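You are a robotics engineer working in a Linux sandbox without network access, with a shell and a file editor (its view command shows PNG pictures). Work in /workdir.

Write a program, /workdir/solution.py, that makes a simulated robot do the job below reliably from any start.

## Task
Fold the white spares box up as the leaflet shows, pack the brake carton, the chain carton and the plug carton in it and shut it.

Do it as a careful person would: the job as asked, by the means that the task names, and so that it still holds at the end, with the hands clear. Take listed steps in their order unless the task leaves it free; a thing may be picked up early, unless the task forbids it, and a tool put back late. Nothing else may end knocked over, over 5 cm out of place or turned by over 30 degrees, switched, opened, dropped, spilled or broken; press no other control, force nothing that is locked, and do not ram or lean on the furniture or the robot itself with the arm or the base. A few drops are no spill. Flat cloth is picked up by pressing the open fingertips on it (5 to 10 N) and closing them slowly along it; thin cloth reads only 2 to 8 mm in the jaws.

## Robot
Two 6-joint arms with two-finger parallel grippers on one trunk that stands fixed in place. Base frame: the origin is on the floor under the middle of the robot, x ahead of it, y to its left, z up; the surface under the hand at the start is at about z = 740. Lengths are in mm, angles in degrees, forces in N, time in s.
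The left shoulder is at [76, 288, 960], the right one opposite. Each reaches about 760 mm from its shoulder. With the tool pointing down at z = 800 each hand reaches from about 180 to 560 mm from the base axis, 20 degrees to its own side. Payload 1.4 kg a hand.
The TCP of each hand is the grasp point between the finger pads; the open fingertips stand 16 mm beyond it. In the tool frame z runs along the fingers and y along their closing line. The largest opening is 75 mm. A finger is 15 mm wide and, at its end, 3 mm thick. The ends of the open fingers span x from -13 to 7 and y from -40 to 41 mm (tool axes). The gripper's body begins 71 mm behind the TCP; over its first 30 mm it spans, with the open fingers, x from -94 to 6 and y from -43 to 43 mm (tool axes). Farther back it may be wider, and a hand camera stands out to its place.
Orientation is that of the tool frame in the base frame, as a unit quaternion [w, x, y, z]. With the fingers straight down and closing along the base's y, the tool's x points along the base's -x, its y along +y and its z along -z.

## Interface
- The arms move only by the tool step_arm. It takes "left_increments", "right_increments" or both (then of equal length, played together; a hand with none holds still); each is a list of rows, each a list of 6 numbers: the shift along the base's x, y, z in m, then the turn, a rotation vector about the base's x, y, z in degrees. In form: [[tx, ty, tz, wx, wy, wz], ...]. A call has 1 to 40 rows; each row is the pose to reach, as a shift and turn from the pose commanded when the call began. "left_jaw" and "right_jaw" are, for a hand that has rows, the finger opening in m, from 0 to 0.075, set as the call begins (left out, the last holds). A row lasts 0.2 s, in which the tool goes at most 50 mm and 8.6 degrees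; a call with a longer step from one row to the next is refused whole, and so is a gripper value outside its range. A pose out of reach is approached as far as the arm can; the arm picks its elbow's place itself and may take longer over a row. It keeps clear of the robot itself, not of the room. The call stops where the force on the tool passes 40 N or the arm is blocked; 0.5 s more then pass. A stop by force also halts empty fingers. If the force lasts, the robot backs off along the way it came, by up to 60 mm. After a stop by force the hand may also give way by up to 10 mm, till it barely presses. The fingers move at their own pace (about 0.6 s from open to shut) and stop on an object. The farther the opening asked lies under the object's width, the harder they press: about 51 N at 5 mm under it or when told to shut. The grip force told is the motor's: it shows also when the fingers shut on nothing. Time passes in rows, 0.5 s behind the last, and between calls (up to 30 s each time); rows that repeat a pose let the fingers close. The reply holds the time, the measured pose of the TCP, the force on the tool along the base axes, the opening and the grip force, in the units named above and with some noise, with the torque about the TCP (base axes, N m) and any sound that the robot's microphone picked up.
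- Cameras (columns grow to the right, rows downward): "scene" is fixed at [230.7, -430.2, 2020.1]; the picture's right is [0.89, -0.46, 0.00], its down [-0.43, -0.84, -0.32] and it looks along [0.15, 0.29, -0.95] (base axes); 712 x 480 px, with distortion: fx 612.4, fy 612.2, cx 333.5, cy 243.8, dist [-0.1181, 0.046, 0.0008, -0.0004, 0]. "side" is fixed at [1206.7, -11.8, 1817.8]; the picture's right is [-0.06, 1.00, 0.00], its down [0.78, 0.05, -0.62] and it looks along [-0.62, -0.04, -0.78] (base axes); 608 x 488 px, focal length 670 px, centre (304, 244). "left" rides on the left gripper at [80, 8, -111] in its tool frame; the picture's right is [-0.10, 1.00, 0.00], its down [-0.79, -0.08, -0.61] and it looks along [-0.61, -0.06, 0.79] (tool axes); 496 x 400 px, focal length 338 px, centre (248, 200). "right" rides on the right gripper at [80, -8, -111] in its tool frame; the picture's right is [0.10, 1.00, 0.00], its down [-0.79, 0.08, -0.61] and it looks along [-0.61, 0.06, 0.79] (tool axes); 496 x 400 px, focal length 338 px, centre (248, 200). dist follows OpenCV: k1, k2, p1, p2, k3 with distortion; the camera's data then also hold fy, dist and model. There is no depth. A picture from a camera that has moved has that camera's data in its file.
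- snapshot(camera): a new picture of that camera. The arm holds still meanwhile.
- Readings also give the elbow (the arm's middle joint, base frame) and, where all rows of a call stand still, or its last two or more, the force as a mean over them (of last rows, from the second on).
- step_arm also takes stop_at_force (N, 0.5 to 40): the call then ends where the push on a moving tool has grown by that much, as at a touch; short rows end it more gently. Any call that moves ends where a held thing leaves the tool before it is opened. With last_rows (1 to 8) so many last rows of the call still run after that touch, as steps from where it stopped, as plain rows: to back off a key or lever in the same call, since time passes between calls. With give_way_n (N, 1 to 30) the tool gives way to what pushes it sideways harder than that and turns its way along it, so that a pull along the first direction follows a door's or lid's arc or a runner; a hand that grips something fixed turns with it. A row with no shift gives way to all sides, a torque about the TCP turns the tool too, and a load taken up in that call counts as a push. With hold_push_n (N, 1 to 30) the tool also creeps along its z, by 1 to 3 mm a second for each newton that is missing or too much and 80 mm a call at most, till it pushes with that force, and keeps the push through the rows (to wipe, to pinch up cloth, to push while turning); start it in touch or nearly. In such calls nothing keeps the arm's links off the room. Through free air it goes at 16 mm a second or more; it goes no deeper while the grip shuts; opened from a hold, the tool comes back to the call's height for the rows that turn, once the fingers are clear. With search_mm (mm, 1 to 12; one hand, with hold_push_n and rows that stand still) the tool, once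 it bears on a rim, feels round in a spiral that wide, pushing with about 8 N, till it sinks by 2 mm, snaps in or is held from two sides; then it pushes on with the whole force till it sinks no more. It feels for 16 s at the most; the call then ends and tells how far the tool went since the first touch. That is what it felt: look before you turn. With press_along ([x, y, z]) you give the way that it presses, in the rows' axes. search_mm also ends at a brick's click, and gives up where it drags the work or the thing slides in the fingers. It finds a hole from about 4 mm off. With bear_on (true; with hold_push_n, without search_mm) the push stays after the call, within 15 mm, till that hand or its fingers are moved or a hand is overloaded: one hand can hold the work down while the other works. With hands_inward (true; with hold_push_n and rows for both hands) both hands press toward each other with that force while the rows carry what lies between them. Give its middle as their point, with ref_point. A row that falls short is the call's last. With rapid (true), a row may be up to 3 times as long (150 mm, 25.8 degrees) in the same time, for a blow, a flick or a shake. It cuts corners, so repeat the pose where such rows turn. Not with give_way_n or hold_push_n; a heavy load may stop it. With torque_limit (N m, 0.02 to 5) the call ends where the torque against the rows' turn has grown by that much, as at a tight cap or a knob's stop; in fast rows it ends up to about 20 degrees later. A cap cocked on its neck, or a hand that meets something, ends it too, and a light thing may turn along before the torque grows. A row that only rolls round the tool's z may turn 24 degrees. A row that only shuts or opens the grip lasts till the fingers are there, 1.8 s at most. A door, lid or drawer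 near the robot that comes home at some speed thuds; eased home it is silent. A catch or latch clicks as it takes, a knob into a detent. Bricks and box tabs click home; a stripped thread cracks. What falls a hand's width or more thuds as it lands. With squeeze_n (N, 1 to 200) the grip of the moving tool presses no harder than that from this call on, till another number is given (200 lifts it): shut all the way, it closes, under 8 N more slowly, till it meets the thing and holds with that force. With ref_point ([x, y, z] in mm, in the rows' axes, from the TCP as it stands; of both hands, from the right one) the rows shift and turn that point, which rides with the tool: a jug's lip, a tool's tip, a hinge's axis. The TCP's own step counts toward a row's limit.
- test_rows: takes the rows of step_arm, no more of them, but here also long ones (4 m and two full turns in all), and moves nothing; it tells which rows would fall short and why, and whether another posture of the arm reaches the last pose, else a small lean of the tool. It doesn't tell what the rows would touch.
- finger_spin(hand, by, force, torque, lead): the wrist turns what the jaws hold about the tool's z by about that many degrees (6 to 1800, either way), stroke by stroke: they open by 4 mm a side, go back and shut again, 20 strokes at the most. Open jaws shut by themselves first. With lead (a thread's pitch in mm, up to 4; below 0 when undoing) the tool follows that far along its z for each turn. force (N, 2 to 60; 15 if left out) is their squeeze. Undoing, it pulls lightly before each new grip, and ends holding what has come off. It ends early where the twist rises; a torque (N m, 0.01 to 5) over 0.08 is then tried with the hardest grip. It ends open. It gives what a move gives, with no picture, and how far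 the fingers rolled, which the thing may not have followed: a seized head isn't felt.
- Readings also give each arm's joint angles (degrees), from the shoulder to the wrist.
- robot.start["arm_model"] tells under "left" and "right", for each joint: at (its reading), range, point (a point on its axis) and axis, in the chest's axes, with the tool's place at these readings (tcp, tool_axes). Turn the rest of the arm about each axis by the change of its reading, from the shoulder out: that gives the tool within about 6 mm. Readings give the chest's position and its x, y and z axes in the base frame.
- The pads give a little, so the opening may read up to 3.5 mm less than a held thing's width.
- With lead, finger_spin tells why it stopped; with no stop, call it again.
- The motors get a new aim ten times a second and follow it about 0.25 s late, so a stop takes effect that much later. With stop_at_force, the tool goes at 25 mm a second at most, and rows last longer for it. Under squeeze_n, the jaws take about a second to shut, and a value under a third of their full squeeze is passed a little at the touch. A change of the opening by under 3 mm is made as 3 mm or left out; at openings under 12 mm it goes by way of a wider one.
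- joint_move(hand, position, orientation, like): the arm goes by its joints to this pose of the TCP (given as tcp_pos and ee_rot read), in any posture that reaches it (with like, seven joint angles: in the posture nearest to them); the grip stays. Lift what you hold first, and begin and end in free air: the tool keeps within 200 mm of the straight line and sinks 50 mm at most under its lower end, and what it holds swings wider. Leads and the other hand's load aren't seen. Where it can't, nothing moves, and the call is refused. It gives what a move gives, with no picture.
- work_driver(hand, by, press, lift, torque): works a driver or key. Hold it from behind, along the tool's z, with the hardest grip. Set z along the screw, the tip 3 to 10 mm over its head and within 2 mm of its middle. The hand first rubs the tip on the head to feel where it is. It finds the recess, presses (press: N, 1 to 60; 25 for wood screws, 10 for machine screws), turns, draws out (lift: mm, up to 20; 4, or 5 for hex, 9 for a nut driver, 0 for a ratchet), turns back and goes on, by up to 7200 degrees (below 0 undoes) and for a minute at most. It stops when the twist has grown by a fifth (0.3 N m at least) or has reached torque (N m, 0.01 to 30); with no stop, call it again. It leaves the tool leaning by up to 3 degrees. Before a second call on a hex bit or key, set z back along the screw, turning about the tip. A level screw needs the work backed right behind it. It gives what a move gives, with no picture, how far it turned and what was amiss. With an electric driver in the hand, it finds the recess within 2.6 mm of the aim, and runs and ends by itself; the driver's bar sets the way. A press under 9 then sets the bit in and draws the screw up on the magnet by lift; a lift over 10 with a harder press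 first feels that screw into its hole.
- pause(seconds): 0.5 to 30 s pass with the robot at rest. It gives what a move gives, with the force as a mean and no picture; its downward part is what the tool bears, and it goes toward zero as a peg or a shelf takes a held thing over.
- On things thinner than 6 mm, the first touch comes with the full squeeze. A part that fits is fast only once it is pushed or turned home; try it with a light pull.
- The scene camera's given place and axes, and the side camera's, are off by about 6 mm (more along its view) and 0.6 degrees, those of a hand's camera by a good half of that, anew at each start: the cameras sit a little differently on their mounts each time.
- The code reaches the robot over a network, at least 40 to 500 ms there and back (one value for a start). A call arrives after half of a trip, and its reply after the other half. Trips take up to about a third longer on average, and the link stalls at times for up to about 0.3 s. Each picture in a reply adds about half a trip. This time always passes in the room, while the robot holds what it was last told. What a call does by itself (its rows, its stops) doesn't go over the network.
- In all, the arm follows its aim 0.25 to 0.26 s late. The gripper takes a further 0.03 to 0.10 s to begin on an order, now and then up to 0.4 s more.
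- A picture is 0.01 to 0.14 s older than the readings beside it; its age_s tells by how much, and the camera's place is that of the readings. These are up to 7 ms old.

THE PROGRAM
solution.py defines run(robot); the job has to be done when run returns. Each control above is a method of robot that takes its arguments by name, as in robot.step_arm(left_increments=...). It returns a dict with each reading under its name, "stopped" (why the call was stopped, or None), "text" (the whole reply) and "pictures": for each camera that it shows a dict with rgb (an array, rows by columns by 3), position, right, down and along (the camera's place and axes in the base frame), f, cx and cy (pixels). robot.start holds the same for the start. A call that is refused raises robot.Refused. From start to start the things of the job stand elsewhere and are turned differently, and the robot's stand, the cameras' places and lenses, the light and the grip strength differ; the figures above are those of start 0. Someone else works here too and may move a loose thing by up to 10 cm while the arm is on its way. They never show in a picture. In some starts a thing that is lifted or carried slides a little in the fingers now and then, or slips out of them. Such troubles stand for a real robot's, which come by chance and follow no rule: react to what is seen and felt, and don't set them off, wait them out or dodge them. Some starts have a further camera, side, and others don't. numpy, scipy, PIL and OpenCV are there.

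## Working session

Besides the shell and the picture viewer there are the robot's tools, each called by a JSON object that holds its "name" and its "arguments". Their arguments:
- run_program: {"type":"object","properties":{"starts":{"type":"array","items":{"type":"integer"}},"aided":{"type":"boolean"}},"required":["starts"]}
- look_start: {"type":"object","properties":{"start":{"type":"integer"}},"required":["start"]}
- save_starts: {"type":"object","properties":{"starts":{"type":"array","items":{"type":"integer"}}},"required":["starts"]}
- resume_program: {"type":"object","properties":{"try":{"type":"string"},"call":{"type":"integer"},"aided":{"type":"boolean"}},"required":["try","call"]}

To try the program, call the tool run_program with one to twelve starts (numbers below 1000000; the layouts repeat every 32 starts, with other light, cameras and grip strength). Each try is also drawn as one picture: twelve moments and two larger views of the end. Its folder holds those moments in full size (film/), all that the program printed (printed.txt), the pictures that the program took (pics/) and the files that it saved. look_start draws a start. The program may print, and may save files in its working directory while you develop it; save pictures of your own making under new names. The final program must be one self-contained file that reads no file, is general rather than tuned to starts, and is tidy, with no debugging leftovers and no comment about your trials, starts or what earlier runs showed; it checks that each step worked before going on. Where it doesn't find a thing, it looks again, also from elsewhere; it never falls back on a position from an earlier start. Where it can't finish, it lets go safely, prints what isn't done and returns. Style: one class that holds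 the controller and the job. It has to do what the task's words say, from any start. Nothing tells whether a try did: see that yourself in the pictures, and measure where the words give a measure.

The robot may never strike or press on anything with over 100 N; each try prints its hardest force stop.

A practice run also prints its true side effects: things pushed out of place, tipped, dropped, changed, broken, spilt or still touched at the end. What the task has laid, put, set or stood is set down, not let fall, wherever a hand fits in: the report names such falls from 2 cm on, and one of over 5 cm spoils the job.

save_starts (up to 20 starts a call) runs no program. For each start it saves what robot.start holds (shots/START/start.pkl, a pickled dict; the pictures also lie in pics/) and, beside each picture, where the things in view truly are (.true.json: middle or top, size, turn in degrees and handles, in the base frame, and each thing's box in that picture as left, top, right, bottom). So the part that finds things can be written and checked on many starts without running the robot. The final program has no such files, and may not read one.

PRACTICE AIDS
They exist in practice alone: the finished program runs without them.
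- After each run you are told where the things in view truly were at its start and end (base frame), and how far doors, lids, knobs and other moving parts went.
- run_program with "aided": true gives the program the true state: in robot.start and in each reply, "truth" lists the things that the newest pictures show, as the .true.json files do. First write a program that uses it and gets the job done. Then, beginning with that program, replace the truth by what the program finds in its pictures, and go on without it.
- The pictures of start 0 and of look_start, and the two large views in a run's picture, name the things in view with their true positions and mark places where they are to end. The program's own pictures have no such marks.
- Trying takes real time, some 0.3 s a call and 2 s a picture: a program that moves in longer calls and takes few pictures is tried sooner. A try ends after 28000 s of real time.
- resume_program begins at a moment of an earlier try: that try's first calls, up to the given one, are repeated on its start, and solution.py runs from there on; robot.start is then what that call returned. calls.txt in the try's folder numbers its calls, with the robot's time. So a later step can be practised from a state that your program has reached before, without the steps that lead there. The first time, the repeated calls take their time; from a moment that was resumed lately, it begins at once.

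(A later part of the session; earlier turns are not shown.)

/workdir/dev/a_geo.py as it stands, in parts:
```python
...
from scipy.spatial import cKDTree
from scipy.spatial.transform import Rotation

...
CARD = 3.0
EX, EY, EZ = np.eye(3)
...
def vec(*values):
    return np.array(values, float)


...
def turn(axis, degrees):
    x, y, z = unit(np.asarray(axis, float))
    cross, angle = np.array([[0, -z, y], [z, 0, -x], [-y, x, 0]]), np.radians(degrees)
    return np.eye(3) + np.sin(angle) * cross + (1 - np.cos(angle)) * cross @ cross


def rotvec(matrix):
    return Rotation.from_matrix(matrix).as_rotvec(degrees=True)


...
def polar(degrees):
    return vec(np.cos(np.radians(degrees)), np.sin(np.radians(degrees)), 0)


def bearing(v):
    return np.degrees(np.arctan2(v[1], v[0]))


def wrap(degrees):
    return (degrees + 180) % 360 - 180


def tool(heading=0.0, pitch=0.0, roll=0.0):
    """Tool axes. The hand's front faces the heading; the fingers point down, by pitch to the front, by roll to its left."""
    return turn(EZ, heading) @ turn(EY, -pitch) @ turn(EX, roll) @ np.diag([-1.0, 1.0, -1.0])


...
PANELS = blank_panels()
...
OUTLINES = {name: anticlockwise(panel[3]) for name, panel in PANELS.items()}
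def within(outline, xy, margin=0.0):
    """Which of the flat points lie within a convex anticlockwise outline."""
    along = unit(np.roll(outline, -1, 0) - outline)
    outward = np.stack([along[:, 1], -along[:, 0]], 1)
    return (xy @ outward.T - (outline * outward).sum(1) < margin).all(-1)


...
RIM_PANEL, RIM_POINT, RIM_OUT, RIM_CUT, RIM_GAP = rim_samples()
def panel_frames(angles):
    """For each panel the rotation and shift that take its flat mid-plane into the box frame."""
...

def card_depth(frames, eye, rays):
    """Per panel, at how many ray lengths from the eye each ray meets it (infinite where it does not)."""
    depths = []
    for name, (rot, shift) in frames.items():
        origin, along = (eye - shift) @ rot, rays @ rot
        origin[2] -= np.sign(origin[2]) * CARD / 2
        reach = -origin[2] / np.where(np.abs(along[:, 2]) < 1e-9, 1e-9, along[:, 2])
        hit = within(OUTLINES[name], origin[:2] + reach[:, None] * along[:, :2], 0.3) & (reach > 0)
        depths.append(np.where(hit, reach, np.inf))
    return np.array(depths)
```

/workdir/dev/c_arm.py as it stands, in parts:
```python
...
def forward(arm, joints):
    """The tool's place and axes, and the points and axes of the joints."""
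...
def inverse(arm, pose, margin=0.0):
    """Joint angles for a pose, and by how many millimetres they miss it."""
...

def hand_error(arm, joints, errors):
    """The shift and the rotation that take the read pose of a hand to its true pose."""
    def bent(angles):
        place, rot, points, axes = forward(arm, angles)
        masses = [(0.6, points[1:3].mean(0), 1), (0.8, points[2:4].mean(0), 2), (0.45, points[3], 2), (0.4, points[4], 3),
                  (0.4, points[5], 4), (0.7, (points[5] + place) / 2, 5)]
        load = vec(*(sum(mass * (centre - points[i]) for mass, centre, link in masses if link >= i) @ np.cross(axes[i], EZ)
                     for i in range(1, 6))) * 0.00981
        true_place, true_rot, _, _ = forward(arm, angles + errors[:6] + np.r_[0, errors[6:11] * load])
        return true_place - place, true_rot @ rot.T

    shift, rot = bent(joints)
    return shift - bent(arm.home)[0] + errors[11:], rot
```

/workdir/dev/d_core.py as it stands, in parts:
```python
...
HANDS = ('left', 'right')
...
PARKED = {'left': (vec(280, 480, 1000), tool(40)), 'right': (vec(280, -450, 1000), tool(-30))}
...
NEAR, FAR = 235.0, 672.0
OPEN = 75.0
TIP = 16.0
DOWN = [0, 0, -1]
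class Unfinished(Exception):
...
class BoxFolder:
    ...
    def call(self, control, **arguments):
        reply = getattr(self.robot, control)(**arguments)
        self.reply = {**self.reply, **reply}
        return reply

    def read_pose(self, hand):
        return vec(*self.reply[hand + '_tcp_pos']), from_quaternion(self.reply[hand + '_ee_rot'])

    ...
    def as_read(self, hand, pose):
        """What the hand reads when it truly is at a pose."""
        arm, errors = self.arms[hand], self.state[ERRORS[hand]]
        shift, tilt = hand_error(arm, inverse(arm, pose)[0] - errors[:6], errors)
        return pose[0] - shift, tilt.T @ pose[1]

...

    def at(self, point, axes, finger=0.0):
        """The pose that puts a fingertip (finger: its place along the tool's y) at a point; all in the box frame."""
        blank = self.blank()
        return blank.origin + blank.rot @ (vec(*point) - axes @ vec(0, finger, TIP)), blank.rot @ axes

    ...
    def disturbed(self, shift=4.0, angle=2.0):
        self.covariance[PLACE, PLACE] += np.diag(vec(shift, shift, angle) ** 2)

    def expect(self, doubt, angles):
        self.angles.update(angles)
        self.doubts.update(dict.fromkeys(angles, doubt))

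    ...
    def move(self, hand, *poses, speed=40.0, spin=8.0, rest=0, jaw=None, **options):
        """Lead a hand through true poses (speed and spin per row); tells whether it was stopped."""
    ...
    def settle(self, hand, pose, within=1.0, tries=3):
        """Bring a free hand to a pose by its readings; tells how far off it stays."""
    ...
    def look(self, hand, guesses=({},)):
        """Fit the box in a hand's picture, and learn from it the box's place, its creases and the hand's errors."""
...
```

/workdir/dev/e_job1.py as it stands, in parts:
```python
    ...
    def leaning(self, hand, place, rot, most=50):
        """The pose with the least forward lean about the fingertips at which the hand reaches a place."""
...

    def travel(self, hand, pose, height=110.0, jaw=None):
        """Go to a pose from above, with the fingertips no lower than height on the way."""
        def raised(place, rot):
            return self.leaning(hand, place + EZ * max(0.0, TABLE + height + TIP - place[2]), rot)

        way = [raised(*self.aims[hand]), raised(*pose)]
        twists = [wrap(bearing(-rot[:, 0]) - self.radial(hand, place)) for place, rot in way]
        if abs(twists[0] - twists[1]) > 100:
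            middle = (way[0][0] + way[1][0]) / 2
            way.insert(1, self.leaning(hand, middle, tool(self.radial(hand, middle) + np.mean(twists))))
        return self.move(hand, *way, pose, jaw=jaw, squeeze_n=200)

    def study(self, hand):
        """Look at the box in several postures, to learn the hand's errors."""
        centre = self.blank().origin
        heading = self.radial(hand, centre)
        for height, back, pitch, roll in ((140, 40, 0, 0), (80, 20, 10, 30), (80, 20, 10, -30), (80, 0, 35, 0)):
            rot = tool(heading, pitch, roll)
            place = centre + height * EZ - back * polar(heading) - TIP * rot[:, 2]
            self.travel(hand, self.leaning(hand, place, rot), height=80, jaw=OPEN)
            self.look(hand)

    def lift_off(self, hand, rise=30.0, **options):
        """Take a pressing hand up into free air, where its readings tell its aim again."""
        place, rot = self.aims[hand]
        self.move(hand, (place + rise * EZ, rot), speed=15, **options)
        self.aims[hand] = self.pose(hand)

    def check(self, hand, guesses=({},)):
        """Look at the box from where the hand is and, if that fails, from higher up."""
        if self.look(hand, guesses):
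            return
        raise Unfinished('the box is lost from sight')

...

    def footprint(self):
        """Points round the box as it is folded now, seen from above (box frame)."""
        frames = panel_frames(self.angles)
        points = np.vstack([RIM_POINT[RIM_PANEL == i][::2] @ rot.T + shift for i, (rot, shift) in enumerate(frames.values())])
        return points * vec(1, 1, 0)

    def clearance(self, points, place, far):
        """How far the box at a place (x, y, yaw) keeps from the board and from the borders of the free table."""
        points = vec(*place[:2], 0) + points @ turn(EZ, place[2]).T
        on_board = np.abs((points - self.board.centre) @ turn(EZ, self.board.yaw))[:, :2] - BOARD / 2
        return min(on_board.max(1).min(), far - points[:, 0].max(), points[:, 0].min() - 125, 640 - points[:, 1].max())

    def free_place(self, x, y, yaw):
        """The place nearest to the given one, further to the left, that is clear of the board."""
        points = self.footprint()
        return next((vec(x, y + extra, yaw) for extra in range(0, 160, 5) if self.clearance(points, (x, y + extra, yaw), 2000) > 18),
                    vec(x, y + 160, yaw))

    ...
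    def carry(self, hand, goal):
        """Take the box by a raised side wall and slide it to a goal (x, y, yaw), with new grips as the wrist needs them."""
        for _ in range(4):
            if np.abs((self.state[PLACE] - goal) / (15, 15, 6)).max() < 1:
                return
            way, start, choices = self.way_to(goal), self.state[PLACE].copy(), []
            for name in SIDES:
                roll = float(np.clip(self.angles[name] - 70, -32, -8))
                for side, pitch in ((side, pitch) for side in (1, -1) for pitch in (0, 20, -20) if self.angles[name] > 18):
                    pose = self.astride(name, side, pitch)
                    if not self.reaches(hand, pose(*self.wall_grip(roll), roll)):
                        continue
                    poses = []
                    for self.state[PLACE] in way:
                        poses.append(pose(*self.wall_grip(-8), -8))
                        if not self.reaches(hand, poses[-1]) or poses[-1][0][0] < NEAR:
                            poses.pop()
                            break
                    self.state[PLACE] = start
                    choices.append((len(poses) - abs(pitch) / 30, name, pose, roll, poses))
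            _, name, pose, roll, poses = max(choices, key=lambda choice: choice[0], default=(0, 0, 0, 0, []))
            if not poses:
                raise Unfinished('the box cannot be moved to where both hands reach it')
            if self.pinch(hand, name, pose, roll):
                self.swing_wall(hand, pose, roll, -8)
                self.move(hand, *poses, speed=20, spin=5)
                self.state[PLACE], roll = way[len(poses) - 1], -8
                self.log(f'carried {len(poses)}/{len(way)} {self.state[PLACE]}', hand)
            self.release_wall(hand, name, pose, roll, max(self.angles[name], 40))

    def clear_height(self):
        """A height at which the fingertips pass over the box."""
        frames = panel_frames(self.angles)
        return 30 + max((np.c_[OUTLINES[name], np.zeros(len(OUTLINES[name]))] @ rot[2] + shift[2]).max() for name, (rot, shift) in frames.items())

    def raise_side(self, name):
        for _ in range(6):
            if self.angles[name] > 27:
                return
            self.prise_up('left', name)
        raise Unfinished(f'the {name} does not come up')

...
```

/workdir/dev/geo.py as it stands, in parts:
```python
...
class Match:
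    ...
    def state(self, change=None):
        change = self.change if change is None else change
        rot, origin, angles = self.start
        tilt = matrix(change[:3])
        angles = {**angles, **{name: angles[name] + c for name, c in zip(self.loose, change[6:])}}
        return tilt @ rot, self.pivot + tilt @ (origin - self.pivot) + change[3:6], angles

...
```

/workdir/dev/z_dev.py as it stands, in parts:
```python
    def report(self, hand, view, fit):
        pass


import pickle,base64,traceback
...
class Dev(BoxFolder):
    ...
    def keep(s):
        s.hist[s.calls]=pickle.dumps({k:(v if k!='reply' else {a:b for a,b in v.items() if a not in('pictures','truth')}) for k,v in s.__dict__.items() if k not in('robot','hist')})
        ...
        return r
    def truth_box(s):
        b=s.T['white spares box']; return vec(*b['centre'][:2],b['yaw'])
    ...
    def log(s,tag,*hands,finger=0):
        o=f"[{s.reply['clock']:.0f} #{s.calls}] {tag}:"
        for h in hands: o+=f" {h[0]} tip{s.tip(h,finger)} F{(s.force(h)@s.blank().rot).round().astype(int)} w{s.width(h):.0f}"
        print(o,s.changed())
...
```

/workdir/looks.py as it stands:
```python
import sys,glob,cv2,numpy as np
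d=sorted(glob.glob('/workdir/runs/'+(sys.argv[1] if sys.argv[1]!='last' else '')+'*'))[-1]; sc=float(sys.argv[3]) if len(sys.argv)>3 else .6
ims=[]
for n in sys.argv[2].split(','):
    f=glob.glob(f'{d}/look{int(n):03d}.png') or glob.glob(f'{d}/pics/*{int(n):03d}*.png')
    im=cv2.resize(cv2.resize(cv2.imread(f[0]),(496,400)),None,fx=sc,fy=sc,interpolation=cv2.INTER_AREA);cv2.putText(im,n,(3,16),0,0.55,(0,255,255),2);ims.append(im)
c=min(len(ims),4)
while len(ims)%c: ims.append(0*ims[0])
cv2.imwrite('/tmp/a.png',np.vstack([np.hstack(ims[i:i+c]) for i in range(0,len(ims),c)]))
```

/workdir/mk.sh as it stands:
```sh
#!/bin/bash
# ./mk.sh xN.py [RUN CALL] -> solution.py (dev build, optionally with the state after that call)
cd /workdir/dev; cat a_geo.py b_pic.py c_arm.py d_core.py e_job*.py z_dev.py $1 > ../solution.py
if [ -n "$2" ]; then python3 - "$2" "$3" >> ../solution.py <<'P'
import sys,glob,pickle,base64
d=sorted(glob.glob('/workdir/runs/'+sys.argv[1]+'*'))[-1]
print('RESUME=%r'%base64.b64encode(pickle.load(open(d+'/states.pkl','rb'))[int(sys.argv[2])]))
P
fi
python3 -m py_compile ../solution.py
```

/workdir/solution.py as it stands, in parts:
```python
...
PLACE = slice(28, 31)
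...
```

```bash
cd /workdir && python3 - <<'E'
p='/workdir/dev/e_job1.py'; s=open(p).read()
s=s.replace('''    def study(self, hand):
        """Look at the box in several postures, to learn the hand's errors."""
        centre = self.blank().origin
''','''    def study(self, hand, spot=(0, 0, 0)):
        """Look at a spot of the box in several postures, to learn the hand's errors."""
        centre = self.at(spot, np.eye(3))[0] + TIP * EZ
''')
s=s.replace("self.travel(hand, self.leaning(hand, place, rot), height=80, jaw=OPEN)\n            self.look(hand)","self.travel(hand, self.leaning(hand, place, rot), height=90, jaw=OPEN)\n            self.look(hand)")
s=s.replace("((140, 40, 0, 0), (80, 20, 10, 30), (80, 20, 10, -30), (80, 0, 35, 0))","((140, 40, 0, 0), (95, 20, 10, 30), (95, 20, 10, -30), (90, 0, 35, 0))")
s=s.replace("                self.move(hand, *poses, speed=20, spin=5)\n","                self.move(hand, *poses, speed=20, spin=5)\n                self.settle(hand, poses[-1], within=3, tries=2)\n")
s=s.replace("for _ in range(6):\n            if self.angles[name] > 27","for _ in range(9):\n            if self.angles[name] > 27")
open(p,'w').write(s)
p='/workdir/dev/c_arm.py'; s=open(p).read()
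s=s.replace('''def hand_error(''','''# Balls that enclose a shut hand: middle in tool axes, radius.
HAND_BALLS = np.array([(0, 0, 10, 7), (-5, 0, -5, 14), (-15, 0, -22, 22), (-27, 0, -42, 33), (-42, 0, -64, 48), (-45, 0, -100, 58),
                       (80, 0, -111, 32), (30, 0, -130, 30), (-45, 0, -160, 50)], float)


def hand_balls(pose):
    return np.c_[pose[0] + HAND_BALLS[:, :3] @ pose[1].T, HAND_BALLS[:, 3]]


def arm_balls(arm, pose, joints):
    points = forward(arm, joints)[2]
    links = np.vstack([np.linspace(points[2], points[3], 5), points[4:]])
    return np.vstack([hand_balls(pose), np.c_[links, np.full(len(links), 48)]])


def gap(balls, others):
    """The least distance between two sets of balls."""
    return (cdist(balls[:, :3], others[:, :3]) - balls[:, 3:] - others[:, 3]).min(initial=1000)


def hand_error(''')
open(p,'w').write(s)
p='/workdir/dev/a_geo.py'; s=open(p).read()
s=s.replace("from scipy.spatial.transform","from scipy.spatial.distance import cdist\nfrom scipy.spatial.transform")
s=s.replace('''def card_depth(''','''def card_points(angles):
    """Points all over the card (box frame)."""
    grid = np.mgrid[-140:141:20, -170:301:20, 0:1].reshape(3, -1).T
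    return np.vstack([np.vstack([RIM_POINT[RIM_PANEL == i][::2], grid[within(OUTLINES[name], grid[:, :2])]]) @ rot.T + shift
                      for i, (name, (rot, shift)) in enumerate(panel_frames(angles).items())])


def card_depth(''')
open(p,'w').write(s)
p='/workdir/dev/e_job1.py'; s=open(p).read()
a=s.index("    def footprint(self)"); b=s.index("    def clearance(self")
s=s[:a]+s[b:]
s=s.replace("self.footprint()","card_points(self.angles)")
a=s.index("        frames = panel_frames(self.angles)\n        return 30 +"); b=s.index("    def raise_side")
s=s[:a]+"        return 30 + card_points(self.angles)[:, 2].max()\n\n"+s[b:]
s=s.replace('''
    def report(self, hand, view, fit):
        pass
''','')
open(p,'w').write(s)
E
cat > dev/e_job2.py <<'E'
    # ------------------------------------------------------------ one hand pins the card

    def park(self, hand):
        self.travel(hand, PARKED[hand], height=self.clear_height() + 30)

    def swept(self, hand, poses):
        """Balls round an arm at these poses; None if it does not reach them all."""
        arm = self.arms[hand]
        postures = [inverse(arm, self.as_read(hand, pose), 3) for pose in poses]
        if max(miss for _, miss in postures) > 1 or min(pose[0][0] for pose in poses) < NEAR:
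            return None
        return np.vstack([arm_balls(arm, pose, joints) for pose, (joints, _) in zip(poses, postures)])

    def best_pin(self, hand, spots, others):
        """The cost and the pose at which a hand best pins the card at one of the spots, clear of the other arm's balls."""
        arm, blank, card = self.arms[hand], self.blank(), card_points(self.angles)
        card = card[card[:, 2] > 8]
        card = np.c_[blank.origin + card @ blank.rot.T, np.zeros(len(card))]
        choices = []
        for spot in spots:
            tip = blank.origin + blank.rot @ vec(*spot, CARD)
            radial = self.radial(hand, tip)
            for lean, toward in [(0, 0)] + [(lean, toward) for lean in (15, 28, 38) for toward in range(0, 360, 45)]:
                for twist in (-90, -45, 0, 45, 90):
                    rot = turn(polar(radial + toward - 90), lean) @ tool(radial + twist)
                    pose = tip - TIP * rot[:, 2], rot
                    own = 0.4 * lean + 0.03 * abs(twist) + 4 * max(0.0, 10 - gap(hand_balls(pose), card))
                    choices.append((own + 2 * max(0.0, 50 - gap(hand_balls(pose), others)), own, pose))
        best = np.inf, None
        for least, own, pose in sorted(choices, key=lambda choice: choice[0])[:400]:
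            if least >= best[0]:
                break
            joints, miss = inverse(arm, pose, 9)
            if miss < 1 and pose[0][0] > NEAR + 10:
                best = min(best, (own + 2 * max(0.0, 50 - gap(arm_balls(arm, pose, joints), others)), pose), key=lambda choice: choice[0])
        return best

    def pin(self, hand, pose, force=20):
        """Press the card on the table with the shut fingertips, and keep it pressed."""
        place, rot = pose
        self.travel(hand, (place + (self.clear_height() - CARD) * EZ, rot), height=self.clear_height() + 20, jaw=0)
        self.settle(hand, self.aims[hand], within=3, tries=1)
        self.move(hand, (place + 12 * EZ, rot), speed=20)
        self.move(hand, (place - 20 * EZ, rot), speed=4, stop_at_force=6)
        self.move(hand, rest=5, hold_push_n=force, bear_on=True, press_along=DOWN)
        self.log('pinned', hand)
        self.disturbed(8, 2)

    def unpin(self, hand):
        self.lift_off(hand, 35)
        self.disturbed(6, 2)
        self.park(hand)

    # ------------------------------------------------------------ the ears

    def ear_pose(self, hand, name, facing, angle, rise=0.0):
        """The pose in which the shut fingers stand behind an ear that is folded to an angle."""
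        _, point, outward, _ = PANELS[name]
        rot, shift = panel_frames({**self.angles, name: angle})[name]
        blank = self.blank()
        touch = vec(np.sign(OUTLINES[name][0, 0]) * 143, point[1] + 36 * outward[1], -10.5)
        touch = blank.origin + blank.rot @ (rot @ touch + shift) + rise * EZ
        radial = self.radial(hand, touch)
        middle = blank.rot @ panel_frames({**self.angles, name: 90})[name][0] @ vec(*outward, 0)
        twist = wrap(bearing(facing * middle) - radial) + wrap(bearing(blank.rot @ rot @ vec(*outward, 0)) - bearing(middle))
        _, axes = self.leaning(hand, touch, tool(radial + np.clip(twist, -104, 104)))
        return (touch + (21 - TIP) * axes[:, 2], axes), max(0.0, abs(twist) - 104)

    def fold_ear(self, name, spots):
        """While one hand pins the card, the other sweeps an ear round far past square, so that it stays folded."""
        sweep = np.r_[self.angles[name] - 18, np.linspace(max(self.angles[name], 0), 143, 9)]
        choices = []
        for hand, other in (HANDS, HANDS[::-1]):
            for facing in (1, -1):
                poses, awry = zip(*(self.ear_pose(hand, name, facing, angle) for angle in sweep[::3]))
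                balls = self.swept(hand, poses)
                if balls is not None and awry[-1] < 25:
                    cost, pose = self.best_pin(other, spots, balls)
                    lean = max(np.degrees(np.arccos(-rot[2, 2] * 0.9999)) for _, rot in poses)
                    choices.append((cost + 0.5 * max(awry) + lean, hand, other, facing, pose))
        print('   ear choices', [(round(c[0]), c[1], c[3]) for c in choices])
        cost, hand, other, facing, pose = min(choices, key=lambda choice: choice[0], default=[np.inf] * 5)
        if cost == np.inf:
            raise Unfinished(f'the {name} is out of reach')

        def behind(angle, rise=0.0):
            return self.ear_pose(hand, name, facing, angle, rise)[0]

        self.park(hand)
        self.pin(other, pose)
        self.travel(hand, behind(60, 75), height=100, jaw=OPEN)
        self.check(hand)
        self.move(hand, behind(30, 60), behind(sweep[0], 40), jaw=0)
        self.settle(hand, behind(sweep[0], 40), within=2, tries=2)
        self.move(hand, *map(behind, sweep), speed=15)
        self.settle(hand, behind(sweep[-1]), within=2, tries=1)
        self.call('pause', seconds=4)
        self.log('ear over', hand, other)
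        self.move(hand, behind(120), behind(100), behind(80, 10), behind(60, 75), speed=20)
        self.move(hand, rest=1, jaw=OPEN)
        self.expect(12, {name: 75})
        self.check(hand, ({}, {name: 45}))
        self.log('ear done')
        self.park(hand)
        self.unpin(other)

E
cat > dev/x2.py <<'E'
def job(s):
    s.carry('left', s.free_place(390,235,-45))
    s.park('left')
    s.study('right',(60,-90,0)); s.log('studied')
    s.park('right')
    spots=[(x,y) for x in (-50,0,50) for y in (-155,-100,-30,20,60,100,160)]
    for n in ('left front ear','right front ear'): s.fold_ear(n,spots)
E
./mk.sh x2.py 029 184
```

```text
(no output)
```

{"name": "resume_program", "arguments": {"try": "029_start4", "call": 184, "aided": true}}

```text
start 4: the program ran to its end; ended at 315 s after 24 calls; force stops 0; side effects: none; picture: runs/030_start4/film.png
truly, at the start (base frame, mm): white spares box middle [410.0, 186.0, 741.0], turned -98.0 degrees; brake carton middle [234.0, -101.0, 762.0], turned -72.0 degrees; white spares box inside top [412.0, 186.0, 743.0], turned -98.0 degrees; chain carton middle [316.0, -80.0, 761.0], turned -82.0 degrees; plug carton middle [399.0, -60.0, 763.0], turned -73.0 degrees; spares board middle [311.0, -82.0, 746.0], turned -76.0 degrees; white spares box front wall middle [310.0, 201.0, 741.0], turned to -0.0 degrees (shut 90.0, open 0.0); white spares box right front ear middle [291.0, 82.0, 741.0], turned to -0.0 degrees (shut 90.0, open 0.0); white spares box wall top middle [283.0, 205.0, 741.0], turned to -0.0 degrees (shut 90.0, open 0.0); white spares box inner wall middle [257.0, 208.0, 741.0], turned to -0.0 degrees (shut 90.0, open 0.0); white spares box right side middle [393.0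, 67.0, 741.0], turned to 0.0 degrees (shut 90.0, open 0.0); white spares box left front ear middle [326.0, 320.0, 741.0], turned to -0.0 degrees (shut 90.0, open 0.0); white spares box left side middle [427.0, 305.0, 741.0], turned to 0.0 degrees (shut 90.0, open 0.0); white spares box back wall middle [510.0, 171.0, 741.0], turned to -0.0 degrees (shut 90.0, open 0.0); white spares box right back ear middle [492.0, 52.0, 741.0], turned to 0.0 degrees (shut 90.0, open 0.0); white spares box left back ear middle [527.0, 291.0, 741.0], turned to 0.0 degrees (shut 90.0, open 0.0)
truly, at the end (base frame, mm): white spares box middle [394.0, 226.0, 741.0], turned -45.0 degrees; brake carton middle [234.0, -101.0, 762.0], turned -72.0 degrees; white spares box inside top [396.0, 227.0, 743.0], turned -45.0 degrees; chain carton middle [316.0, -81.0, 761.0], turned -82.0 degrees; plug carton middle [399.0, -60.0, 763.0], turned -73.0 degrees; white spares box left back ear middle [393.0, 368.0, 765.0], turned to -0.9 degrees (shut 90.0, open 0.0); white spares box left side middle [323.0, 297.0, 765.0], turned to 79.9 degrees (shut 90.0, open 0.0); white spares box left lid wing middle [456.0, 445.0, 742.0], turned to 0.1 degrees (shut 90.0, open 0.0); white spares box left front ear middle [251.0, 224.0, 765.0], turned to -1.0 degrees (shut 90.0, open 0.0); white spares box back wall middle [465.0, 298.0, 742.0], turned to 0.0 degrees (shut 90.0, open 0.0); white spares box lid middle [532.0, 366.0, 742.0], turned to -0.0 degrees (shut 90.0, open 0.0); white spares box lid flap middle [596.0, 430.0, 741.0], turned to -0.0 degrees (shut 90.0, open 0.0); white spares box front wall middle [324.0, 154.0, 742.0], turned to 0.3 degrees (shut 90.0, open 0.0); white spares box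 wall top middle [305.0, 135.0, 742.0], turned to -0.0 degrees (shut 90.0, open 0.0); white spares box right back ear middle [537.0, 226.0, 765.0], turned to -1.1 degrees (shut 90.0, open 0.0); orange t-shirt middle [603.0, -252.0, 775.0], its own corners (two of the hem, then the upper outer ends) [[598.0, -333.0, 742.0], [580.0, -257.0, 741.0], [701.0, -236.0, 741.0], [530.0, -313.0, 743.0]], the middle of its top edge [656.0, -160.0, 742.0], 17% lying open
truly, parts that move: white spares box front wall turns from 90 (shut) to 0 (open) degrees: -0 at the start, -0 to 0.3 on the way, 0.3 at the end; white spares box right front ear turns from 90 (shut) to 0 (open) degrees: -0 at the start, -3.5 to 0.1 on the way, -1.1 at the end; white spares box wall top turns from 90 (shut) to 0 (open) degrees: -0 at the start, -0 to -0 on the way, -0 at the end; white spares box inner wall turns from 90 (shut) to 0 (open) degrees: -0 at the start, -0 to -0 on the way, -0 at the end; white spares box right side turns from 90 (shut) to 0 (open) degrees: 0 at the start, 0 to 137 on the way, 78.7 at the end; white spares box left front ear turns from 90 (shut) to 0 (open) degrees: -0 at the start, -4.3 to 0.2 on the way, -1 at the end; white spares box left side turns from 90 (shut) to 0 (open) degrees: 0 at the start, -0.2 to 137.6 on the way, 79.9 at the end; white spares box back wall turns from 90 (shut) to 0 (open) degrees: -0 at the start, -0.2 to 0.5 on the way, 0 at the end
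[286 #190] pinched: l tip[-100.6    0.2   25.3] F[ 0 -1  2] w2 ls=81 box(350, 238, -78, 0)
[292 #194] carried 5/5 [390. 235. -45.]: l tip[-96.9  -0.3  24.1] F[-2  3 17] w2 ls=80 box(394, 226, -45, 0)
   #198 look l 102/0.77 moved[ 2.9 -2.2  0.3] 
   #201 look r 193/0.74 moved[ 2.  -0.2 -0. ] 
   #203 look r 136/0.76 moved[-0.5  0.1 -0.2] 
   #205 look r 129/0.75 moved[ 0.4 -0.1 -0.1] 
   #207 look r 136/0.80 moved[-0.6 -0.3 -0. ] 
[310 #207] studied: 
   ear choices []
Traceback (most recent call last):
  File "solution.py", line 1032, in run
    try: job(s)
         ~~~^^^
  File "solution.py", line 1041, in job
    for n in ('left front ear','right front ear'): s.fold_ear(n,spots)
                                                   ~~~~~~~~~~^^^^^^^^^
  File "solution.py", line 951, in fold_ear
    raise Unfinished(f'the {name} is out of reach')
<run_path>.Unfinished: the left front ear is out of reach
```

```bash
cd /workdir && cat > dev/x3.py <<'E'
import re
def job(s):
    s.move('right',PARKED['right']); s.move('left',PARKED['left'])
    first=True
    for hand,ys in (('left',(300,220,140,60,0)),('right',(0,80,160,240))):
      for y in ys:
        o=[]
        for tw,pitch in ((0,0),(90,0),(-90,0),(0,20),(90,20),(-90,20),(0,35)):
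            p0,r0=s.read_pose(hand); xs=np.arange(330,120,-10); rows=[]
            for x in xs:
                p=vec(x,y,775); rad=s.radial(hand,p); r=turn(polar(rad-90),pitch)@tool(rad+tw)
                rows.append([*map(float,(p-p0)/1000),*map(float,rotvec(r@r0.T))])
            t=s.robot.test_rows(**{hand+'_increments':rows})['text']
            if first: print(t[:500]); first=False
            m=[l for l in t.split('\n') if 'row' in l]
            k=re.findall(r'row (\d+): ([a-z]+ ?[a-z0-9]* ?[a-z]*)',t)
            o.append(','.join(f'{xs[int(a)-1]}{b[:9]}' for a,b in k[:1]) or t[:40])
        print(hand,y,o)
E
./mk.sh x3.py
```

```text
(no output)
```

{"name": "run_program", "arguments": {"starts": [4], "aided": true}}

```text
start 4: the program ran to its end; ended at 9 s after 65 calls; force stops 0; side effects: none; picture: runs/031_start4/film.png
truly, at the start (base frame, mm): white spares box middle [410.0, 186.0, 741.0], turned -98.0 degrees; brake carton middle [234.0, -101.0, 762.0], turned -72.0 degrees; white spares box inside top [412.0, 186.0, 743.0], turned -98.0 degrees; chain carton middle [316.0, -80.0, 761.0], turned -82.0 degrees; plug carton middle [399.0, -60.0, 763.0], turned -73.0 degrees; spares board middle [311.0, -82.0, 746.0], turned -76.0 degrees; white spares box front wall middle [310.0, 201.0, 741.0], turned to -0.0 degrees (shut 90.0, open 0.0); white spares box right front ear middle [291.0, 82.0, 741.0], turned to -0.0 degrees (shut 90.0, open 0.0); white spares box wall top middle [283.0, 205.0, 741.0], turned to -0.0 degrees (shut 90.0, open 0.0); white spares box inner wall middle [257.0, 208.0, 741.0], turned to -0.0 degrees (shut 90.0, open 0.0); white spares box right side middle [393.0, 67.0, 741.0], turned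 to 0.0 degrees (shut 90.0, open 0.0); white spares box left front ear middle [326.0, 320.0, 741.0], turned to -0.0 degrees (shut 90.0, open 0.0); white spares box left side middle [427.0, 305.0, 741.0], turned to 0.0 degrees (shut 90.0, open 0.0); white spares box back wall middle [510.0, 171.0, 741.0], turned to -0.0 degrees (shut 90.0, open 0.0); white spares box right back ear middle [492.0, 52.0, 741.0], turned to 0.0 degrees (shut 90.0, open 0.0); white spares box left back ear middle [527.0, 291.0, 741.0], turned to 0.0 degrees (shut 90.0, open 0.0)
truly, at the end (base frame, mm): white spares box middle [410.0, 186.0, 741.0], turned -98.0 degrees; brake carton middle [234.0, -101.0, 762.0], turned -72.0 degrees; white spares box inside top [412.0, 186.0, 743.0], turned -98.0 degrees; chain carton middle [316.0, -80.0, 761.0], turned -82.0 degrees; plug carton middle [399.0, -60.0, 763.0], turned -73.0 degrees; white spares box left front ear middle [326.0, 320.0, 741.0], turned to -0.0 degrees (shut 90.0, open 0.0); white spares box left side middle [427.0, 305.0, 741.0], turned to 0.0 degrees (shut 90.0, open 0.0); white spares box inner wall middle [257.0, 208.0, 741.0], turned to -0.0 degrees (shut 90.0, open 0.0); white spares box wall top middle [283.0, 205.0, 741.0], turned to -0.0 degrees (shut 90.0, open 0.0); white spares box front wall middle [310.0, 201.0, 741.0], turned to -0.0 degrees (shut 90.0, open 0.0); white spares box left back ear middle [527.0, 291.0, 741.0], turned to 0.0 degrees (shut 90.0, open 0.0); orange t-shirt middle [603.0, -252.0, 775.0], its own corners (two of the hem, then the upper outer ends) [[598.0, -333.0, 742.0], [580.0, -257.0, 741.0], [701.0, -236.0, 741.0], [530.0, -313.0, 743.0]], the middle of its top edge [656.0,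 -160.0, 742.0], 17% lying open; spares board middle [311.0, -82.0, 746.0], turned -76.0 degrees
truly, parts that move: white spares box front wall turns from 90 (shut) to 0 (open) degrees: -0 at the start, -0 to -0 on the way, -0 at the end; white spares box right front ear turns from 90 (shut) to 0 (open) degrees: -0 at the start, -0 to -0 on the way, -0 at the end; white spares box wall top turns from 90 (shut) to 0 (open) degrees: -0 at the start, -0 to -0 on the way, -0 at the end; white spares box inner wall turns from 90 (shut) to 0 (open) degrees: -0 at the start, -0 to -0 on the way, -0 at the end; white spares box right side turns from 90 (shut) to 0 (open) degrees: 0 at the start, 0 to 0 on the way, 0 at the end; white spares box left front ear turns from 90 (shut) to 0 (open) degrees: -0 at the start, -0 to -0 on the way, -0 at the end; white spares box left side turns from 90 (shut) to 0 (open) degrees: 0 at the start, 0 to 0 on the way, 0 at the end; white spares box back wall turns from 90 (shut) to 0 (open) degrees: -0 at the start, -0 to -0 on the way, -0 at the end
left hand would fall short: row 14, 15, 16, 17, 18, 19, 20, 21 (row 14: the arm would meet the robot's body; short by 5.0 mm and 0.0 degrees; no clear posture reaches the last pose from here)
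left 300 ['200the arm w', '220the arm w', '220the arm w', '300the arm w', '240the arm w', '240the arm w', '310the arm w']
left 220 ['190the arm w', '220the arm w', '250the arm w', '290the arm w', '230the arm w', '270the arm w', '310the arm w']
left 140 ['210the arm w', '210the arm w', '260the arm w', '270the arm w', '220the arm w', '280the arm w', '280the arm w']
left 60 ['210the arm w', '190the arm w', '270the arm w', '240the arm w', '210the arm w', '280the arm w', '260the arm w']
left 0 ['220the arm w', '190the arm w', '310joint 6 a', '230the arm w', '200the arm w', '310joint 6 a', '240the arm w']
right 0 ['210the arm w', '270the arm w', '180the arm w', '220the arm w', '280the arm w', '190the arm w', '230the arm w']
right 80 ['210the arm w', '270joint 6 a', '180the arm w', '220the arm w', '280the arm w', '190the arm w', '230the arm w']
right 160 ['330the arm c', '320the arm c', '180the arm w', '220the arm w', '320the arm c', '180the arm w', '230the arm w']
right 240 ['330joint 4 a', '330joint 6 a', '330the arm c', '330the arm c', '330joint 6 a', '190the arm w', '230the arm w']
```

```bash
cd /workdir
python3 - <<'E'
p='/workdir/dev/e_job2.py'; s=open(p).read()
s=s.replace('''        if max(miss for _, miss in postures) > 1 or min(pose[0][0] for pose in poses) < NEAR:''','''        if max(miss for _, miss in postures) > 1 or not self.allowed(hand, poses):''')
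s=s.replace('''            if miss < 1 and pose[0][0] > NEAR + 10:
                best = min(best, (own + 2 * max(0.0, 50 - gap(arm_balls(arm, pose, joints), others)), pose), key=lambda choice: choice[0])
''','''            cost = own + 2 * max(0.0, 50 - gap(arm_balls(arm, pose, joints), others))
            if miss < 1 and cost < best[0] and self.allowed(hand, [(pose[0] - 15 * EZ, pose[1])]):
                best = cost, pose
''')
s=s.replace('''    def swept(self''','''    def allowed(self, hand, poses):
        """Whether the robot would lead a hand through these poses, coming from above."""
        place, rot = self.as_read(hand, self.aims[hand])
        keys = [self.as_read(hand, pose) for pose in (*self.way_over(hand, poses[0], 110), *poses)]
        rows = [[*map(float, (p - place) / 1000), *map(float, rotvec(r @ rot.T))] for p, r in keys]
        return 'short' not in self.robot.test_rows(**{hand + '_increments': rows})['text']

    def swept(self''')
open(p,'w').write(s)
p='/workdir/dev/e_job1.py'; s=open(p).read()
s=s.replace('''    def travel(self, hand, pose, height=110.0, jaw=None):
        """Go to a pose from above, with the fingertips no lower than height on the way."""
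''','''    def way_over(self, hand, pose, height):
        """Poses that lead a hand to above a pose, with the fingertips no lower than height."""
''')
s=s.replace('''        return self.move(hand, *way, pose, jaw=jaw, squeeze_n=200)''','''        return way

    def travel(self, hand, pose, height=110.0, jaw=None):
        return self.move(hand, *self.way_over(hand, pose, height), pose, jaw=jaw, squeeze_n=200)''')
open(p,'w').write(s)
p='/workdir/dev/z_dev.py'; s=open(p).read()
s=s.replace("    def truth_box(s):","""    def allowed(s,hand,poses):
        s.keep(); s.calls+=1; return super().allowed(hand,poses)
    def truth_box(s):""")
open(p,'w').write(s)
E
cat > off.py <<'E'
import pickle,sys,glob,numpy as np
sys.path.insert(0,'/workdir'); import solution as S
from solution import *
def load(run,call):
    d=sorted(glob.glob('/workdir/runs/'+run+'*'))[-1]
    s=S.Dev.__new__(S.Dev); s.__dict__.update(pickle.loads(pickle.load(open(d+'/states.pkl','rb'))[call])); s.hist={}
    s.allowed=lambda hand,poses: min(p[0][0] for p in poses)>(235 if hand=='left' else 200)
    return s
def show(s,hand,pose):
    p,r=pose; b=s.blank(); rad=s.radial(hand,p)
    return f"{hand[0]} tip{((p+16*r[:,2]-b.origin)@b.rot).round()} lean {np.degrees(np.arccos(min(1,-r[2,2]))):.0f} to {wrap(bearing(r[:,2])-rad):.0f} twist {wrap(bearing(-r[:,0])-rad):.0f}"
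E
./mk.sh x2.py; head -c 600 runs/031_start4/calls.txt; cat > /tmp/q.py <<'E'
sys_path=__import__('sys').path.insert(0,'/workdir')
from off import *
import time
s=load('030',207)
spots=[(x,y) for x in (-50,0,50) for y in (-155,-100,-30,20,60,100,160)]
for place,names in (((400,258,-25),('left front ear','right front ear')),((380,170,-10),('left back ear','right back ear')),((400,258,-25),('left back ear','right back ear'))):
  s.state[PLACE]=place; print(place)
  if 'back' in names[0]: s.angles.update(front=90,top=90,inner=90); s.angles.update({'left side':90,'right side':90,'left front ear':90,'right front ear':90}); spots=[(x,y) for x in (-50,0,50) for y in (-30,20,60,100,160)]
  for name in names:
    sweep = np.r_[-18, np.linspace(0, 143, 9)]
    for hand, other in (HANDS, HANDS[::-1]):
        for facing in (1, -1):
            t=time.time()
            poses, awry = zip(*(s.ear_pose(hand, name, facing, angle) for angle in sweep[::3]))
            balls = s.swept(hand, poses)
            if balls is None or awry[-1]>25: continue
            cost, pose = s.best_pin(other, spots, balls)
            print(name,facing,np.round(awry),show(s,hand,poses[-1]),'|',round(cost) if pose else cost,pose and show(s,other,pose),round(time.time()-t,1))
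E
python3 /tmp/q.py
```

```text
1 2.4 s step_arm
2 4.8 s step_arm
3 4.8 s test_rows
4 4.9 s test_rows
5 4.9 s test_rows
6 5.0 s test_rows
7 5.0 s test_rows
8 5.1 s test_rows
9 5.2 s test_rows
10 5.2 s test_rows
11 5.3 s test_rows
12 5.3 s test_rows
13 5.4 s test_rows
14 5.5 s test_rows
15 5.5 s test_rows
16 5.6 s test_rows
17 5.6 s test_rows
18 5.7 s test_rows
19 5.8 s test_rows
20 5.8 s test_rows
21 5.9 s test_rows
22 5.9 s test_rows
23 6.0 s test_rows
24 6.1 s test_rows
25 6.1 s test_rows
26 6.2 s test_rows
27 6.2 s test_rows
28 6.3 s test_rows
29 6.4 s test_rows
30 6.4 s test_rows
31 6.5 s test_rows
32 6.5 s test_rows
33 (400, 258, -25)
left front ear 1 [4. 0. 0. 0.] l tip[-75. -51.  32.] lean 0 to 13 twist 41 | 27 r tip[  50. -155.    3.] lean 38 to 46 twist -6 2.8
right front ear 1 [183.  21.  74.  15.] l tip[ 77. -51.  32.] lean 0 to 17 twist 104 | 13 r tip[ -50. -155.    3.] lean 28 to 0 twist 49 1.2
right front ear -1 [3. 0. 0. 0.] l tip[ 77. -51.  32.] lean 0 to 17 twist -61 | 17 r tip[ -50. -155.    3.] lean 38 to 0 twist 52 1.9
(380, 170, -10)
left back ear 1 [0. 0. 0. 0.] l tip[-66.  51.  27.] lean 0 to 14 twist -49 | 121 r tip[ 50. -30.   3.] lean 38 to 46 twist -6 0.6
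right back ear 1 [ 0. 17. 74. 20.] l tip[66. 51. 27.] lean 0 to 13 twist -104 | 79 r tip[-50. -30.   3.] lean 38 to -46 twist -46 0.4
right back ear -1 [8. 0. 0. 0.] l tip[66. 51. 27.] lean 0 to 13 twist 56 | 98 r tip[-50. -30.   3.] lean 38 to -46 twist -46 0.5
(400, 258, -25)
left back ear 1 [0. 0. 0. 0.] l tip[-66.  51.  27.] lean 0 to -6 twist -84 | 141 r tip[ 50. -30.   3.] lean 38 to 0 twist -52 0.9
left back ear -1 [139.  89.  41.   0.] l tip[-66.  51.  27.] lean 0 to -6 twist 96 | 149 r tip[ 50. -30.   3.] lean 38 to 0 twist -52 2.6
right back ear -1 [29.  0.  0.  0.] l tip[66. 51. 27.] lean 0 to 3 twist 31 | 114 r tip[-50. -30.   3.] lean 38 to -46 twist -46 0.7
```

```bash
cd /workdir
cat > /tmp/q.py <<'E'
sys_path=__import__('sys').path.insert(0,'/workdir')
from off import *
s=load('030',207)
s.state[PLACE]=(400,258,-25)
sweep = np.r_[-18, np.linspace(0, 143, 9)]
B=[]
for name,facing in (('left front ear',1),('right front ear',-1)):
    poses=[s.ear_pose('left', name, facing, a)[0] for a in sweep]+[s.ear_pose('left', name, facing, 60,75)[0]]
    print([show(s,'left',p) for p in poses[:2]],poses[0][0].round())
    B.append(np.vstack([arm_balls(s.arms['left'],p,inverse(s.arms['left'],p)[0]) for p in poses]))
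for spot in [(x,-165) for x in (-40,-20,0,20,40)]:
    cost,pose=s.best_pin('right',[spot],np.vstack(B))
    a=arm_balls(s.arms['right'],pose,inverse(s.arms['right'],pose)[0])
    print(round(cost),show(s,'right',pose),[round(gap(a,b)) for b in B])
E
python3 /tmp/q.py
```

```text
['l tip[-125. -104.   23.] lean 0 to 25 twist -104', 'l tip[-115. -109.   24.] lean 0 to 26 twist -89'] [242. 216. 779.]
['l tip[ 127. -104.   22.] lean 0 to 25 twist 104', 'l tip[ 117. -110.   24.] lean 0 to 25 twist 90'] [471. 110. 778.]
114 r tip[ -40. -165.    3.] lean 38 to 0 twist -90 [2, 9]
121 r tip[ -20. -165.    3.] lean 38 to 0 twist -90 [-2, 3]
126 r tip[   0. -165.    3.] lean 38 to 0 twist -90 [-4, 1]
129 r tip[  20. -165.    3.] lean 38 to 0 twist -90 [-5, -5]
136 r tip[  40. -165.    3.] lean 38 to 0 twist -90 [-3, -9]
```

```bash
cd /workdir && python3 - <<'E'
s=open('/workdir/dev/e_job2.py').read()
a=s.index("    def best_pin("); b=s.index("    def pin(")
c=open('/workdir/dev/c_arm.py').read()
i=c.index("# Balls that enclose"); j=c.index("def hand_error(")
import textwrap
open('/workdir/dev/solver.py','w').write("from scipy.spatial.distance import cdist\n"+c[i:j]+textwrap.dedent(s[a:b]))
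open('/workdir/dev/c_arm.py','w').write(c[:i]+c[j:])
p='/workdir/dev/a_geo.py'; t=open(p).read(); open(p,'w').write(t.replace("from scipy.spatial.distance import cdist\n",""))
p='/workdir/dev/z_dev.py'; t=open(p).read(); open(p,'w').write(t.replace("""    def allowed(s,hand,poses):
        s.keep(); s.calls+=1; return super().allowed(hand,poses)
""",""))
t=open('/workdir/off.py').read()
open('/workdir/off.py','w').write(t+"exec(open('/workdir/dev/solver.py').read())\ndef balls(s,hand,poses): return np.vstack([arm_balls(s.arms[hand],p,inverse(s.arms[hand],p)[0]) for p in poses])\n")
E
cat > dev/e_job2.py <<'E'
    # ------------------------------------------------------------ one hand pins the card

    def park(self, hand):
        self.travel(hand, PARKED[hand], height=self.clear_height() + 30)

    def pin(self, hand, spot, lean, toward, twist, force=18):
        """Press a spot of the card on the table with the shut fingertips, and keep it pressed.

        The fingers lean toward, and the hand is twisted to, bearings that count from the arm's own."""
        tip = self.world((*spot, CARD))
        radial = self.radial(hand, tip)
        rot = turn(polar(radial + toward - 90), lean) @ tool(radial + twist)
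        place = tip - TIP * rot[:, 2]
        self.travel(hand, (place + (self.clear_height() - CARD) * EZ, rot), height=self.clear_height() + 20, jaw=0)
        self.settle(hand, self.aims[hand], within=3, tries=1)
        self.move(hand, (place + 12 * EZ, rot), speed=20)
        self.move(hand, (place - 20 * EZ, rot), speed=4, stop_at_force=6)
        self.move(hand, rest=5, hold_push_n=force, bear_on=True, press_along=DOWN)
        self.log('pinned', hand)
        self.disturbed(8, 2)

    def unpin(self, hand):
        self.lift_off(hand, 35)
        self.disturbed(6, 2)
        self.park(hand)

    # ------------------------------------------------------------ the ears

    def ear_pose(self, name, facing, angle, rise=0.0):
        """The pose in which the left hand's shut fingers stand behind an ear that is folded to an angle."""
        _, point, outward, _ = PANELS[name]
        rot, shift = panel_frames({**self.angles, name: angle})[name]
        touch = self.world(rot @ vec(np.sign(OUTLINES[name][0, 0]) * 143, point[1] + 36 * outward[1], -10.5) + shift) + rise * EZ
        radial = self.radial('left', touch)
        along, square = (bearing(self.blank().rot @ panel_frames({**self.angles, name: a})[name][0] @ vec(*outward, 0)) for a in (angle, 90))
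        twist = wrap(square + 90 - 90 * facing - radial) + wrap(along - square)
        _, axes = self.leaning('left', touch, tool(radial + np.clip(twist, -80, 80)))
        return touch + (21 - TIP) * axes[:, 2], axes

    def fold_ear(self, name, facing):
        """Sweep an ear round far past square, so that it stays folded; the right hand holds the box."""
        def behind(angle, rise=0.0):
            return self.ear_pose(name, facing, angle, rise)

        start = self.angles[name] - 18
        self.travel('left', behind(70, 75), height=100, jaw=OPEN)
        self.check('left')
        self.move('left', behind(30, 60), behind(start, 40), jaw=0)
        self.settle('left', behind(start, 40), within=2, tries=2)
        self.move('left', *map(behind, np.linspace(start, 143, 11)), speed=15)
        self.settle('left', behind(143), within=2, tries=1)
        self.call('pause', seconds=4)
        self.log('ear over', 'left', 'right')
        self.move('left', behind(120), behind(100), behind(80, 10), behind(70, 75), speed=20)
        self.move('left', rest=1, jaw=OPEN)
        self.expect(12, {name: 75})
        self.check('left', ({}, {name: 45}))
        self.log('ear done')

    def fold_front_ears(self):
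        for name, facing, hold in (('left front ear', 1, ((50, -155), 35, 45, -5)), ('right front ear', -1, ((-50, -155), 35, 0, 50))):
            self.park('left')
            self.pin('right', *hold)
            self.fold_ear(name, facing)
            self.park('left')
            self.unpin('right')

E
python3 - <<'E'
p='/workdir/dev/d_core.py'; s=open(p).read()
s=s.replace('''    def at(self, point''','''    def world(self, point):
        blank = self.blank()
        return blank.origin + blank.rot @ vec(*point)

    def at(self, point''')
s=s.replace('''        blank = self.blank()
        return blank.origin + blank.rot @ (vec(*point) - axes @ vec(0, finger, TIP)), blank.rot @ axes''','''        return self.world(point - axes @ vec(0, finger, TIP)), self.blank().rot @ axes''')
open(p,'w').write(s)
p='/workdir/dev/e_job1.py'; s=open(p).read()
s=s.replace("self.at(spot, np.eye(3))[0] + TIP * EZ","self.world(spot)")
open(p,'w').write(s)
E
cat > dev/x2.py <<'E'
def job(s):
    s.park('right')
    s.carry('left', vec(400,258,-25))
    s.fold_front_ears()
E
./mk.sh x2.py 030 207; grep -c . runs/030_start4/calls.txt; tail -3 runs/030_start4/calls.txt
```

```text
208
206 309.9 s step_arm
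207 309.9 s snapshot
208 314.5 s step_arm
```

{"name": "resume_program", "arguments": {"try": "030_start4", "call": 207, "aided": true}}

```text
start 4: the program ran to its end; ended at 346 s after 23 calls; force stops 0; side effects: spares box inner is still touched; picture: runs/032_start4/film.png
truly, at the start (base frame, mm): white spares box middle [410.0, 186.0, 741.0], turned -98.0 degrees; brake carton middle [234.0, -101.0, 762.0], turned -72.0 degrees; white spares box inside top [412.0, 186.0, 743.0], turned -98.0 degrees; chain carton middle [316.0, -80.0, 761.0], turned -82.0 degrees; plug carton middle [399.0, -60.0, 763.0], turned -73.0 degrees; spares board middle [311.0, -82.0, 746.0], turned -76.0 degrees; white spares box front wall middle [310.0, 201.0, 741.0], turned to -0.0 degrees (shut 90.0, open 0.0); white spares box right front ear middle [291.0, 82.0, 741.0], turned to -0.0 degrees (shut 90.0, open 0.0); white spares box wall top middle [283.0, 205.0, 741.0], turned to -0.0 degrees (shut 90.0, open 0.0); white spares box inner wall middle [257.0, 208.0, 741.0], turned to -0.0 degrees (shut 90.0, open 0.0); white spares box right side middle [393.0, 67.0, 741.0], turned to 0.0 degrees (shut 90.0, open 0.0); white spares box left front ear middle [326.0, 320.0, 741.0], turned to -0.0 degrees (shut 90.0, open 0.0); white spares box left side middle [427.0, 305.0, 741.0], turned to 0.0 degrees (shut 90.0, open 0.0); white spares box back wall middle [510.0, 171.0, 741.0], turned to -0.0 degrees (shut 90.0, open 0.0); white spares box right back ear middle [492.0, 52.0, 741.0], turned to 0.0 degrees (shut 90.0, open 0.0); white spares box left back ear middle [527.0, 291.0, 741.0], turned to 0.0 degrees (shut 90.0, open 0.0)
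truly, at the end (base frame, mm): white spares box middle [406.0, 252.0, 742.0], turned -25.0 degrees; brake carton middle [234.0, -101.0, 762.0], turned -72.0 degrees; white spares box inside top [407.0, 254.0, 743.0], turned -25.0 degrees; chain carton middle [316.0, -81.0, 761.0], turned -82.0 degrees; plug carton middle [399.0, -60.0, 763.0], turned -73.0 degrees; white spares box inner wall middle [340.0, 112.0, 741.0], turned to 0.3 degrees (shut 90.0, open 0.0); white spares box wall top middle [351.0, 136.0, 741.0], turned to -0.2 degrees (shut 90.0, open 0.0); white spares box right front ear middle [454.0, 116.0, 765.0], turned to -1.1 degrees (shut 90.0, open 0.0); white spares box front wall middle [363.0, 161.0, 742.0], turned to -0.0 degrees (shut 90.0, open 0.0); white spares box left front ear middle [271.0, 203.0, 765.0], turned to -0.9 degrees (shut 90.0, open 0.0); white spares box left side middle [315.0, 295.0, 765.0], turned to 79.2 degrees (shut 90.0, open 0.0); white spares box right side middle [498.0, 209.0, 765.0], turned to 78.6 degrees (shut 90.0, open 0.0); spares board middle [311.0, -82.0, 746.0], turned -76.0 degrees; white spares box left back ear middle [358.0, 386.0, 765.0], turned to -0.9 degrees (shut 90.0, open 0.0); white spares box back wall middle [450.0, 343.0, 742.0], turned to 0.0 degrees (shut 90.0, open 0.0); white spares box right back ear middle [541.0, 299.0, 765.0], turned to -1.1 degrees (shut 90.0, open 0.0)
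truly, parts that move: white spares box front wall turns from 90 (shut) to 0 (open) degrees: -0 at the start, -0 to 0.3 on the way, -0 at the end; white spares box right front ear turns from 90 (shut) to 0 (open) degrees: -0 at the start, -1.1 to -0 on the way, -1.1 at the end; white spares box wall top turns from 90 (shut) to 0 (open) degrees: -0 at the start, -0.2 to -0 on the way, -0.2 at the end; white spares box inner wall turns from 90 (shut) to 0 (open) degrees: -0 at the start, -0 to 0.3 on the way, 0.3 at the end; white spares box right side turns from 90 (shut) to 0 (open) degrees: 0 at the start, 0 to 78.9 on the way, 78.6 at the end; white spares box left front ear turns from 90 (shut) to 0 (open) degrees: -0 at the start, -1 to -0 on the way, -0.9 at the end; white spares box left side turns from 90 (shut) to 0 (open) degrees: 0 at the start, 0 to 82.6 on the way, 79.2 at the end; white spares box back wall turns from 90 (shut) to 0 (open) degrees: -0 at the start, -0.1 to 0.1 on the way, 0 at the end
[322 #214] pinched: l tip[-100.5   -0.4   25.6] F[2 3 2] w2  box(394, 227, -45, 0)
[327 #218] carried 4/4 [400. 258. -25.]: l tip[-95.5  -1.2  24.1] F[ 0  4 17] w2 ls=79 box(407, 248, -25, 0)
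   #222 look l 77/0.86 moved[ 6.  -4.1 -0.8] 
   #227 stopped in row 5 (right hand): touch
[343 #228] pinned: r tip[  46.  -152.1    0.4] F[ 5 -5 18] w0  box(406, 252, -25, 0)
   #230 look l FAILED
Traceback (most recent call last):
  File "solution.py", line 978, in run
    try: job(s)
         ~~~^^^
  File "solution.py", line 984, in job
    s.fold_front_ears()
    ~~~~~~~~~~~~~~~~~^^
  File "solution.py", line 916, in fold_front_ears
    self.fold_ear(name, facing)
    ~~~~~~~~~~~~~^^^^^^^^^^^^^^
  File "solution.py", line 899, in fold_ear
    self.check('left')
    ~~~~~~~~~~^^^^^^^^
  File "solution.py", line 657, in check
    raise Unfinished('the box is lost from sight')
<run_path>.Unfinished: the box is lost from sight
```

```bash
cd /workdir && python3 looks.py last 222,230 1 && echo ok
```

```text
ok
```

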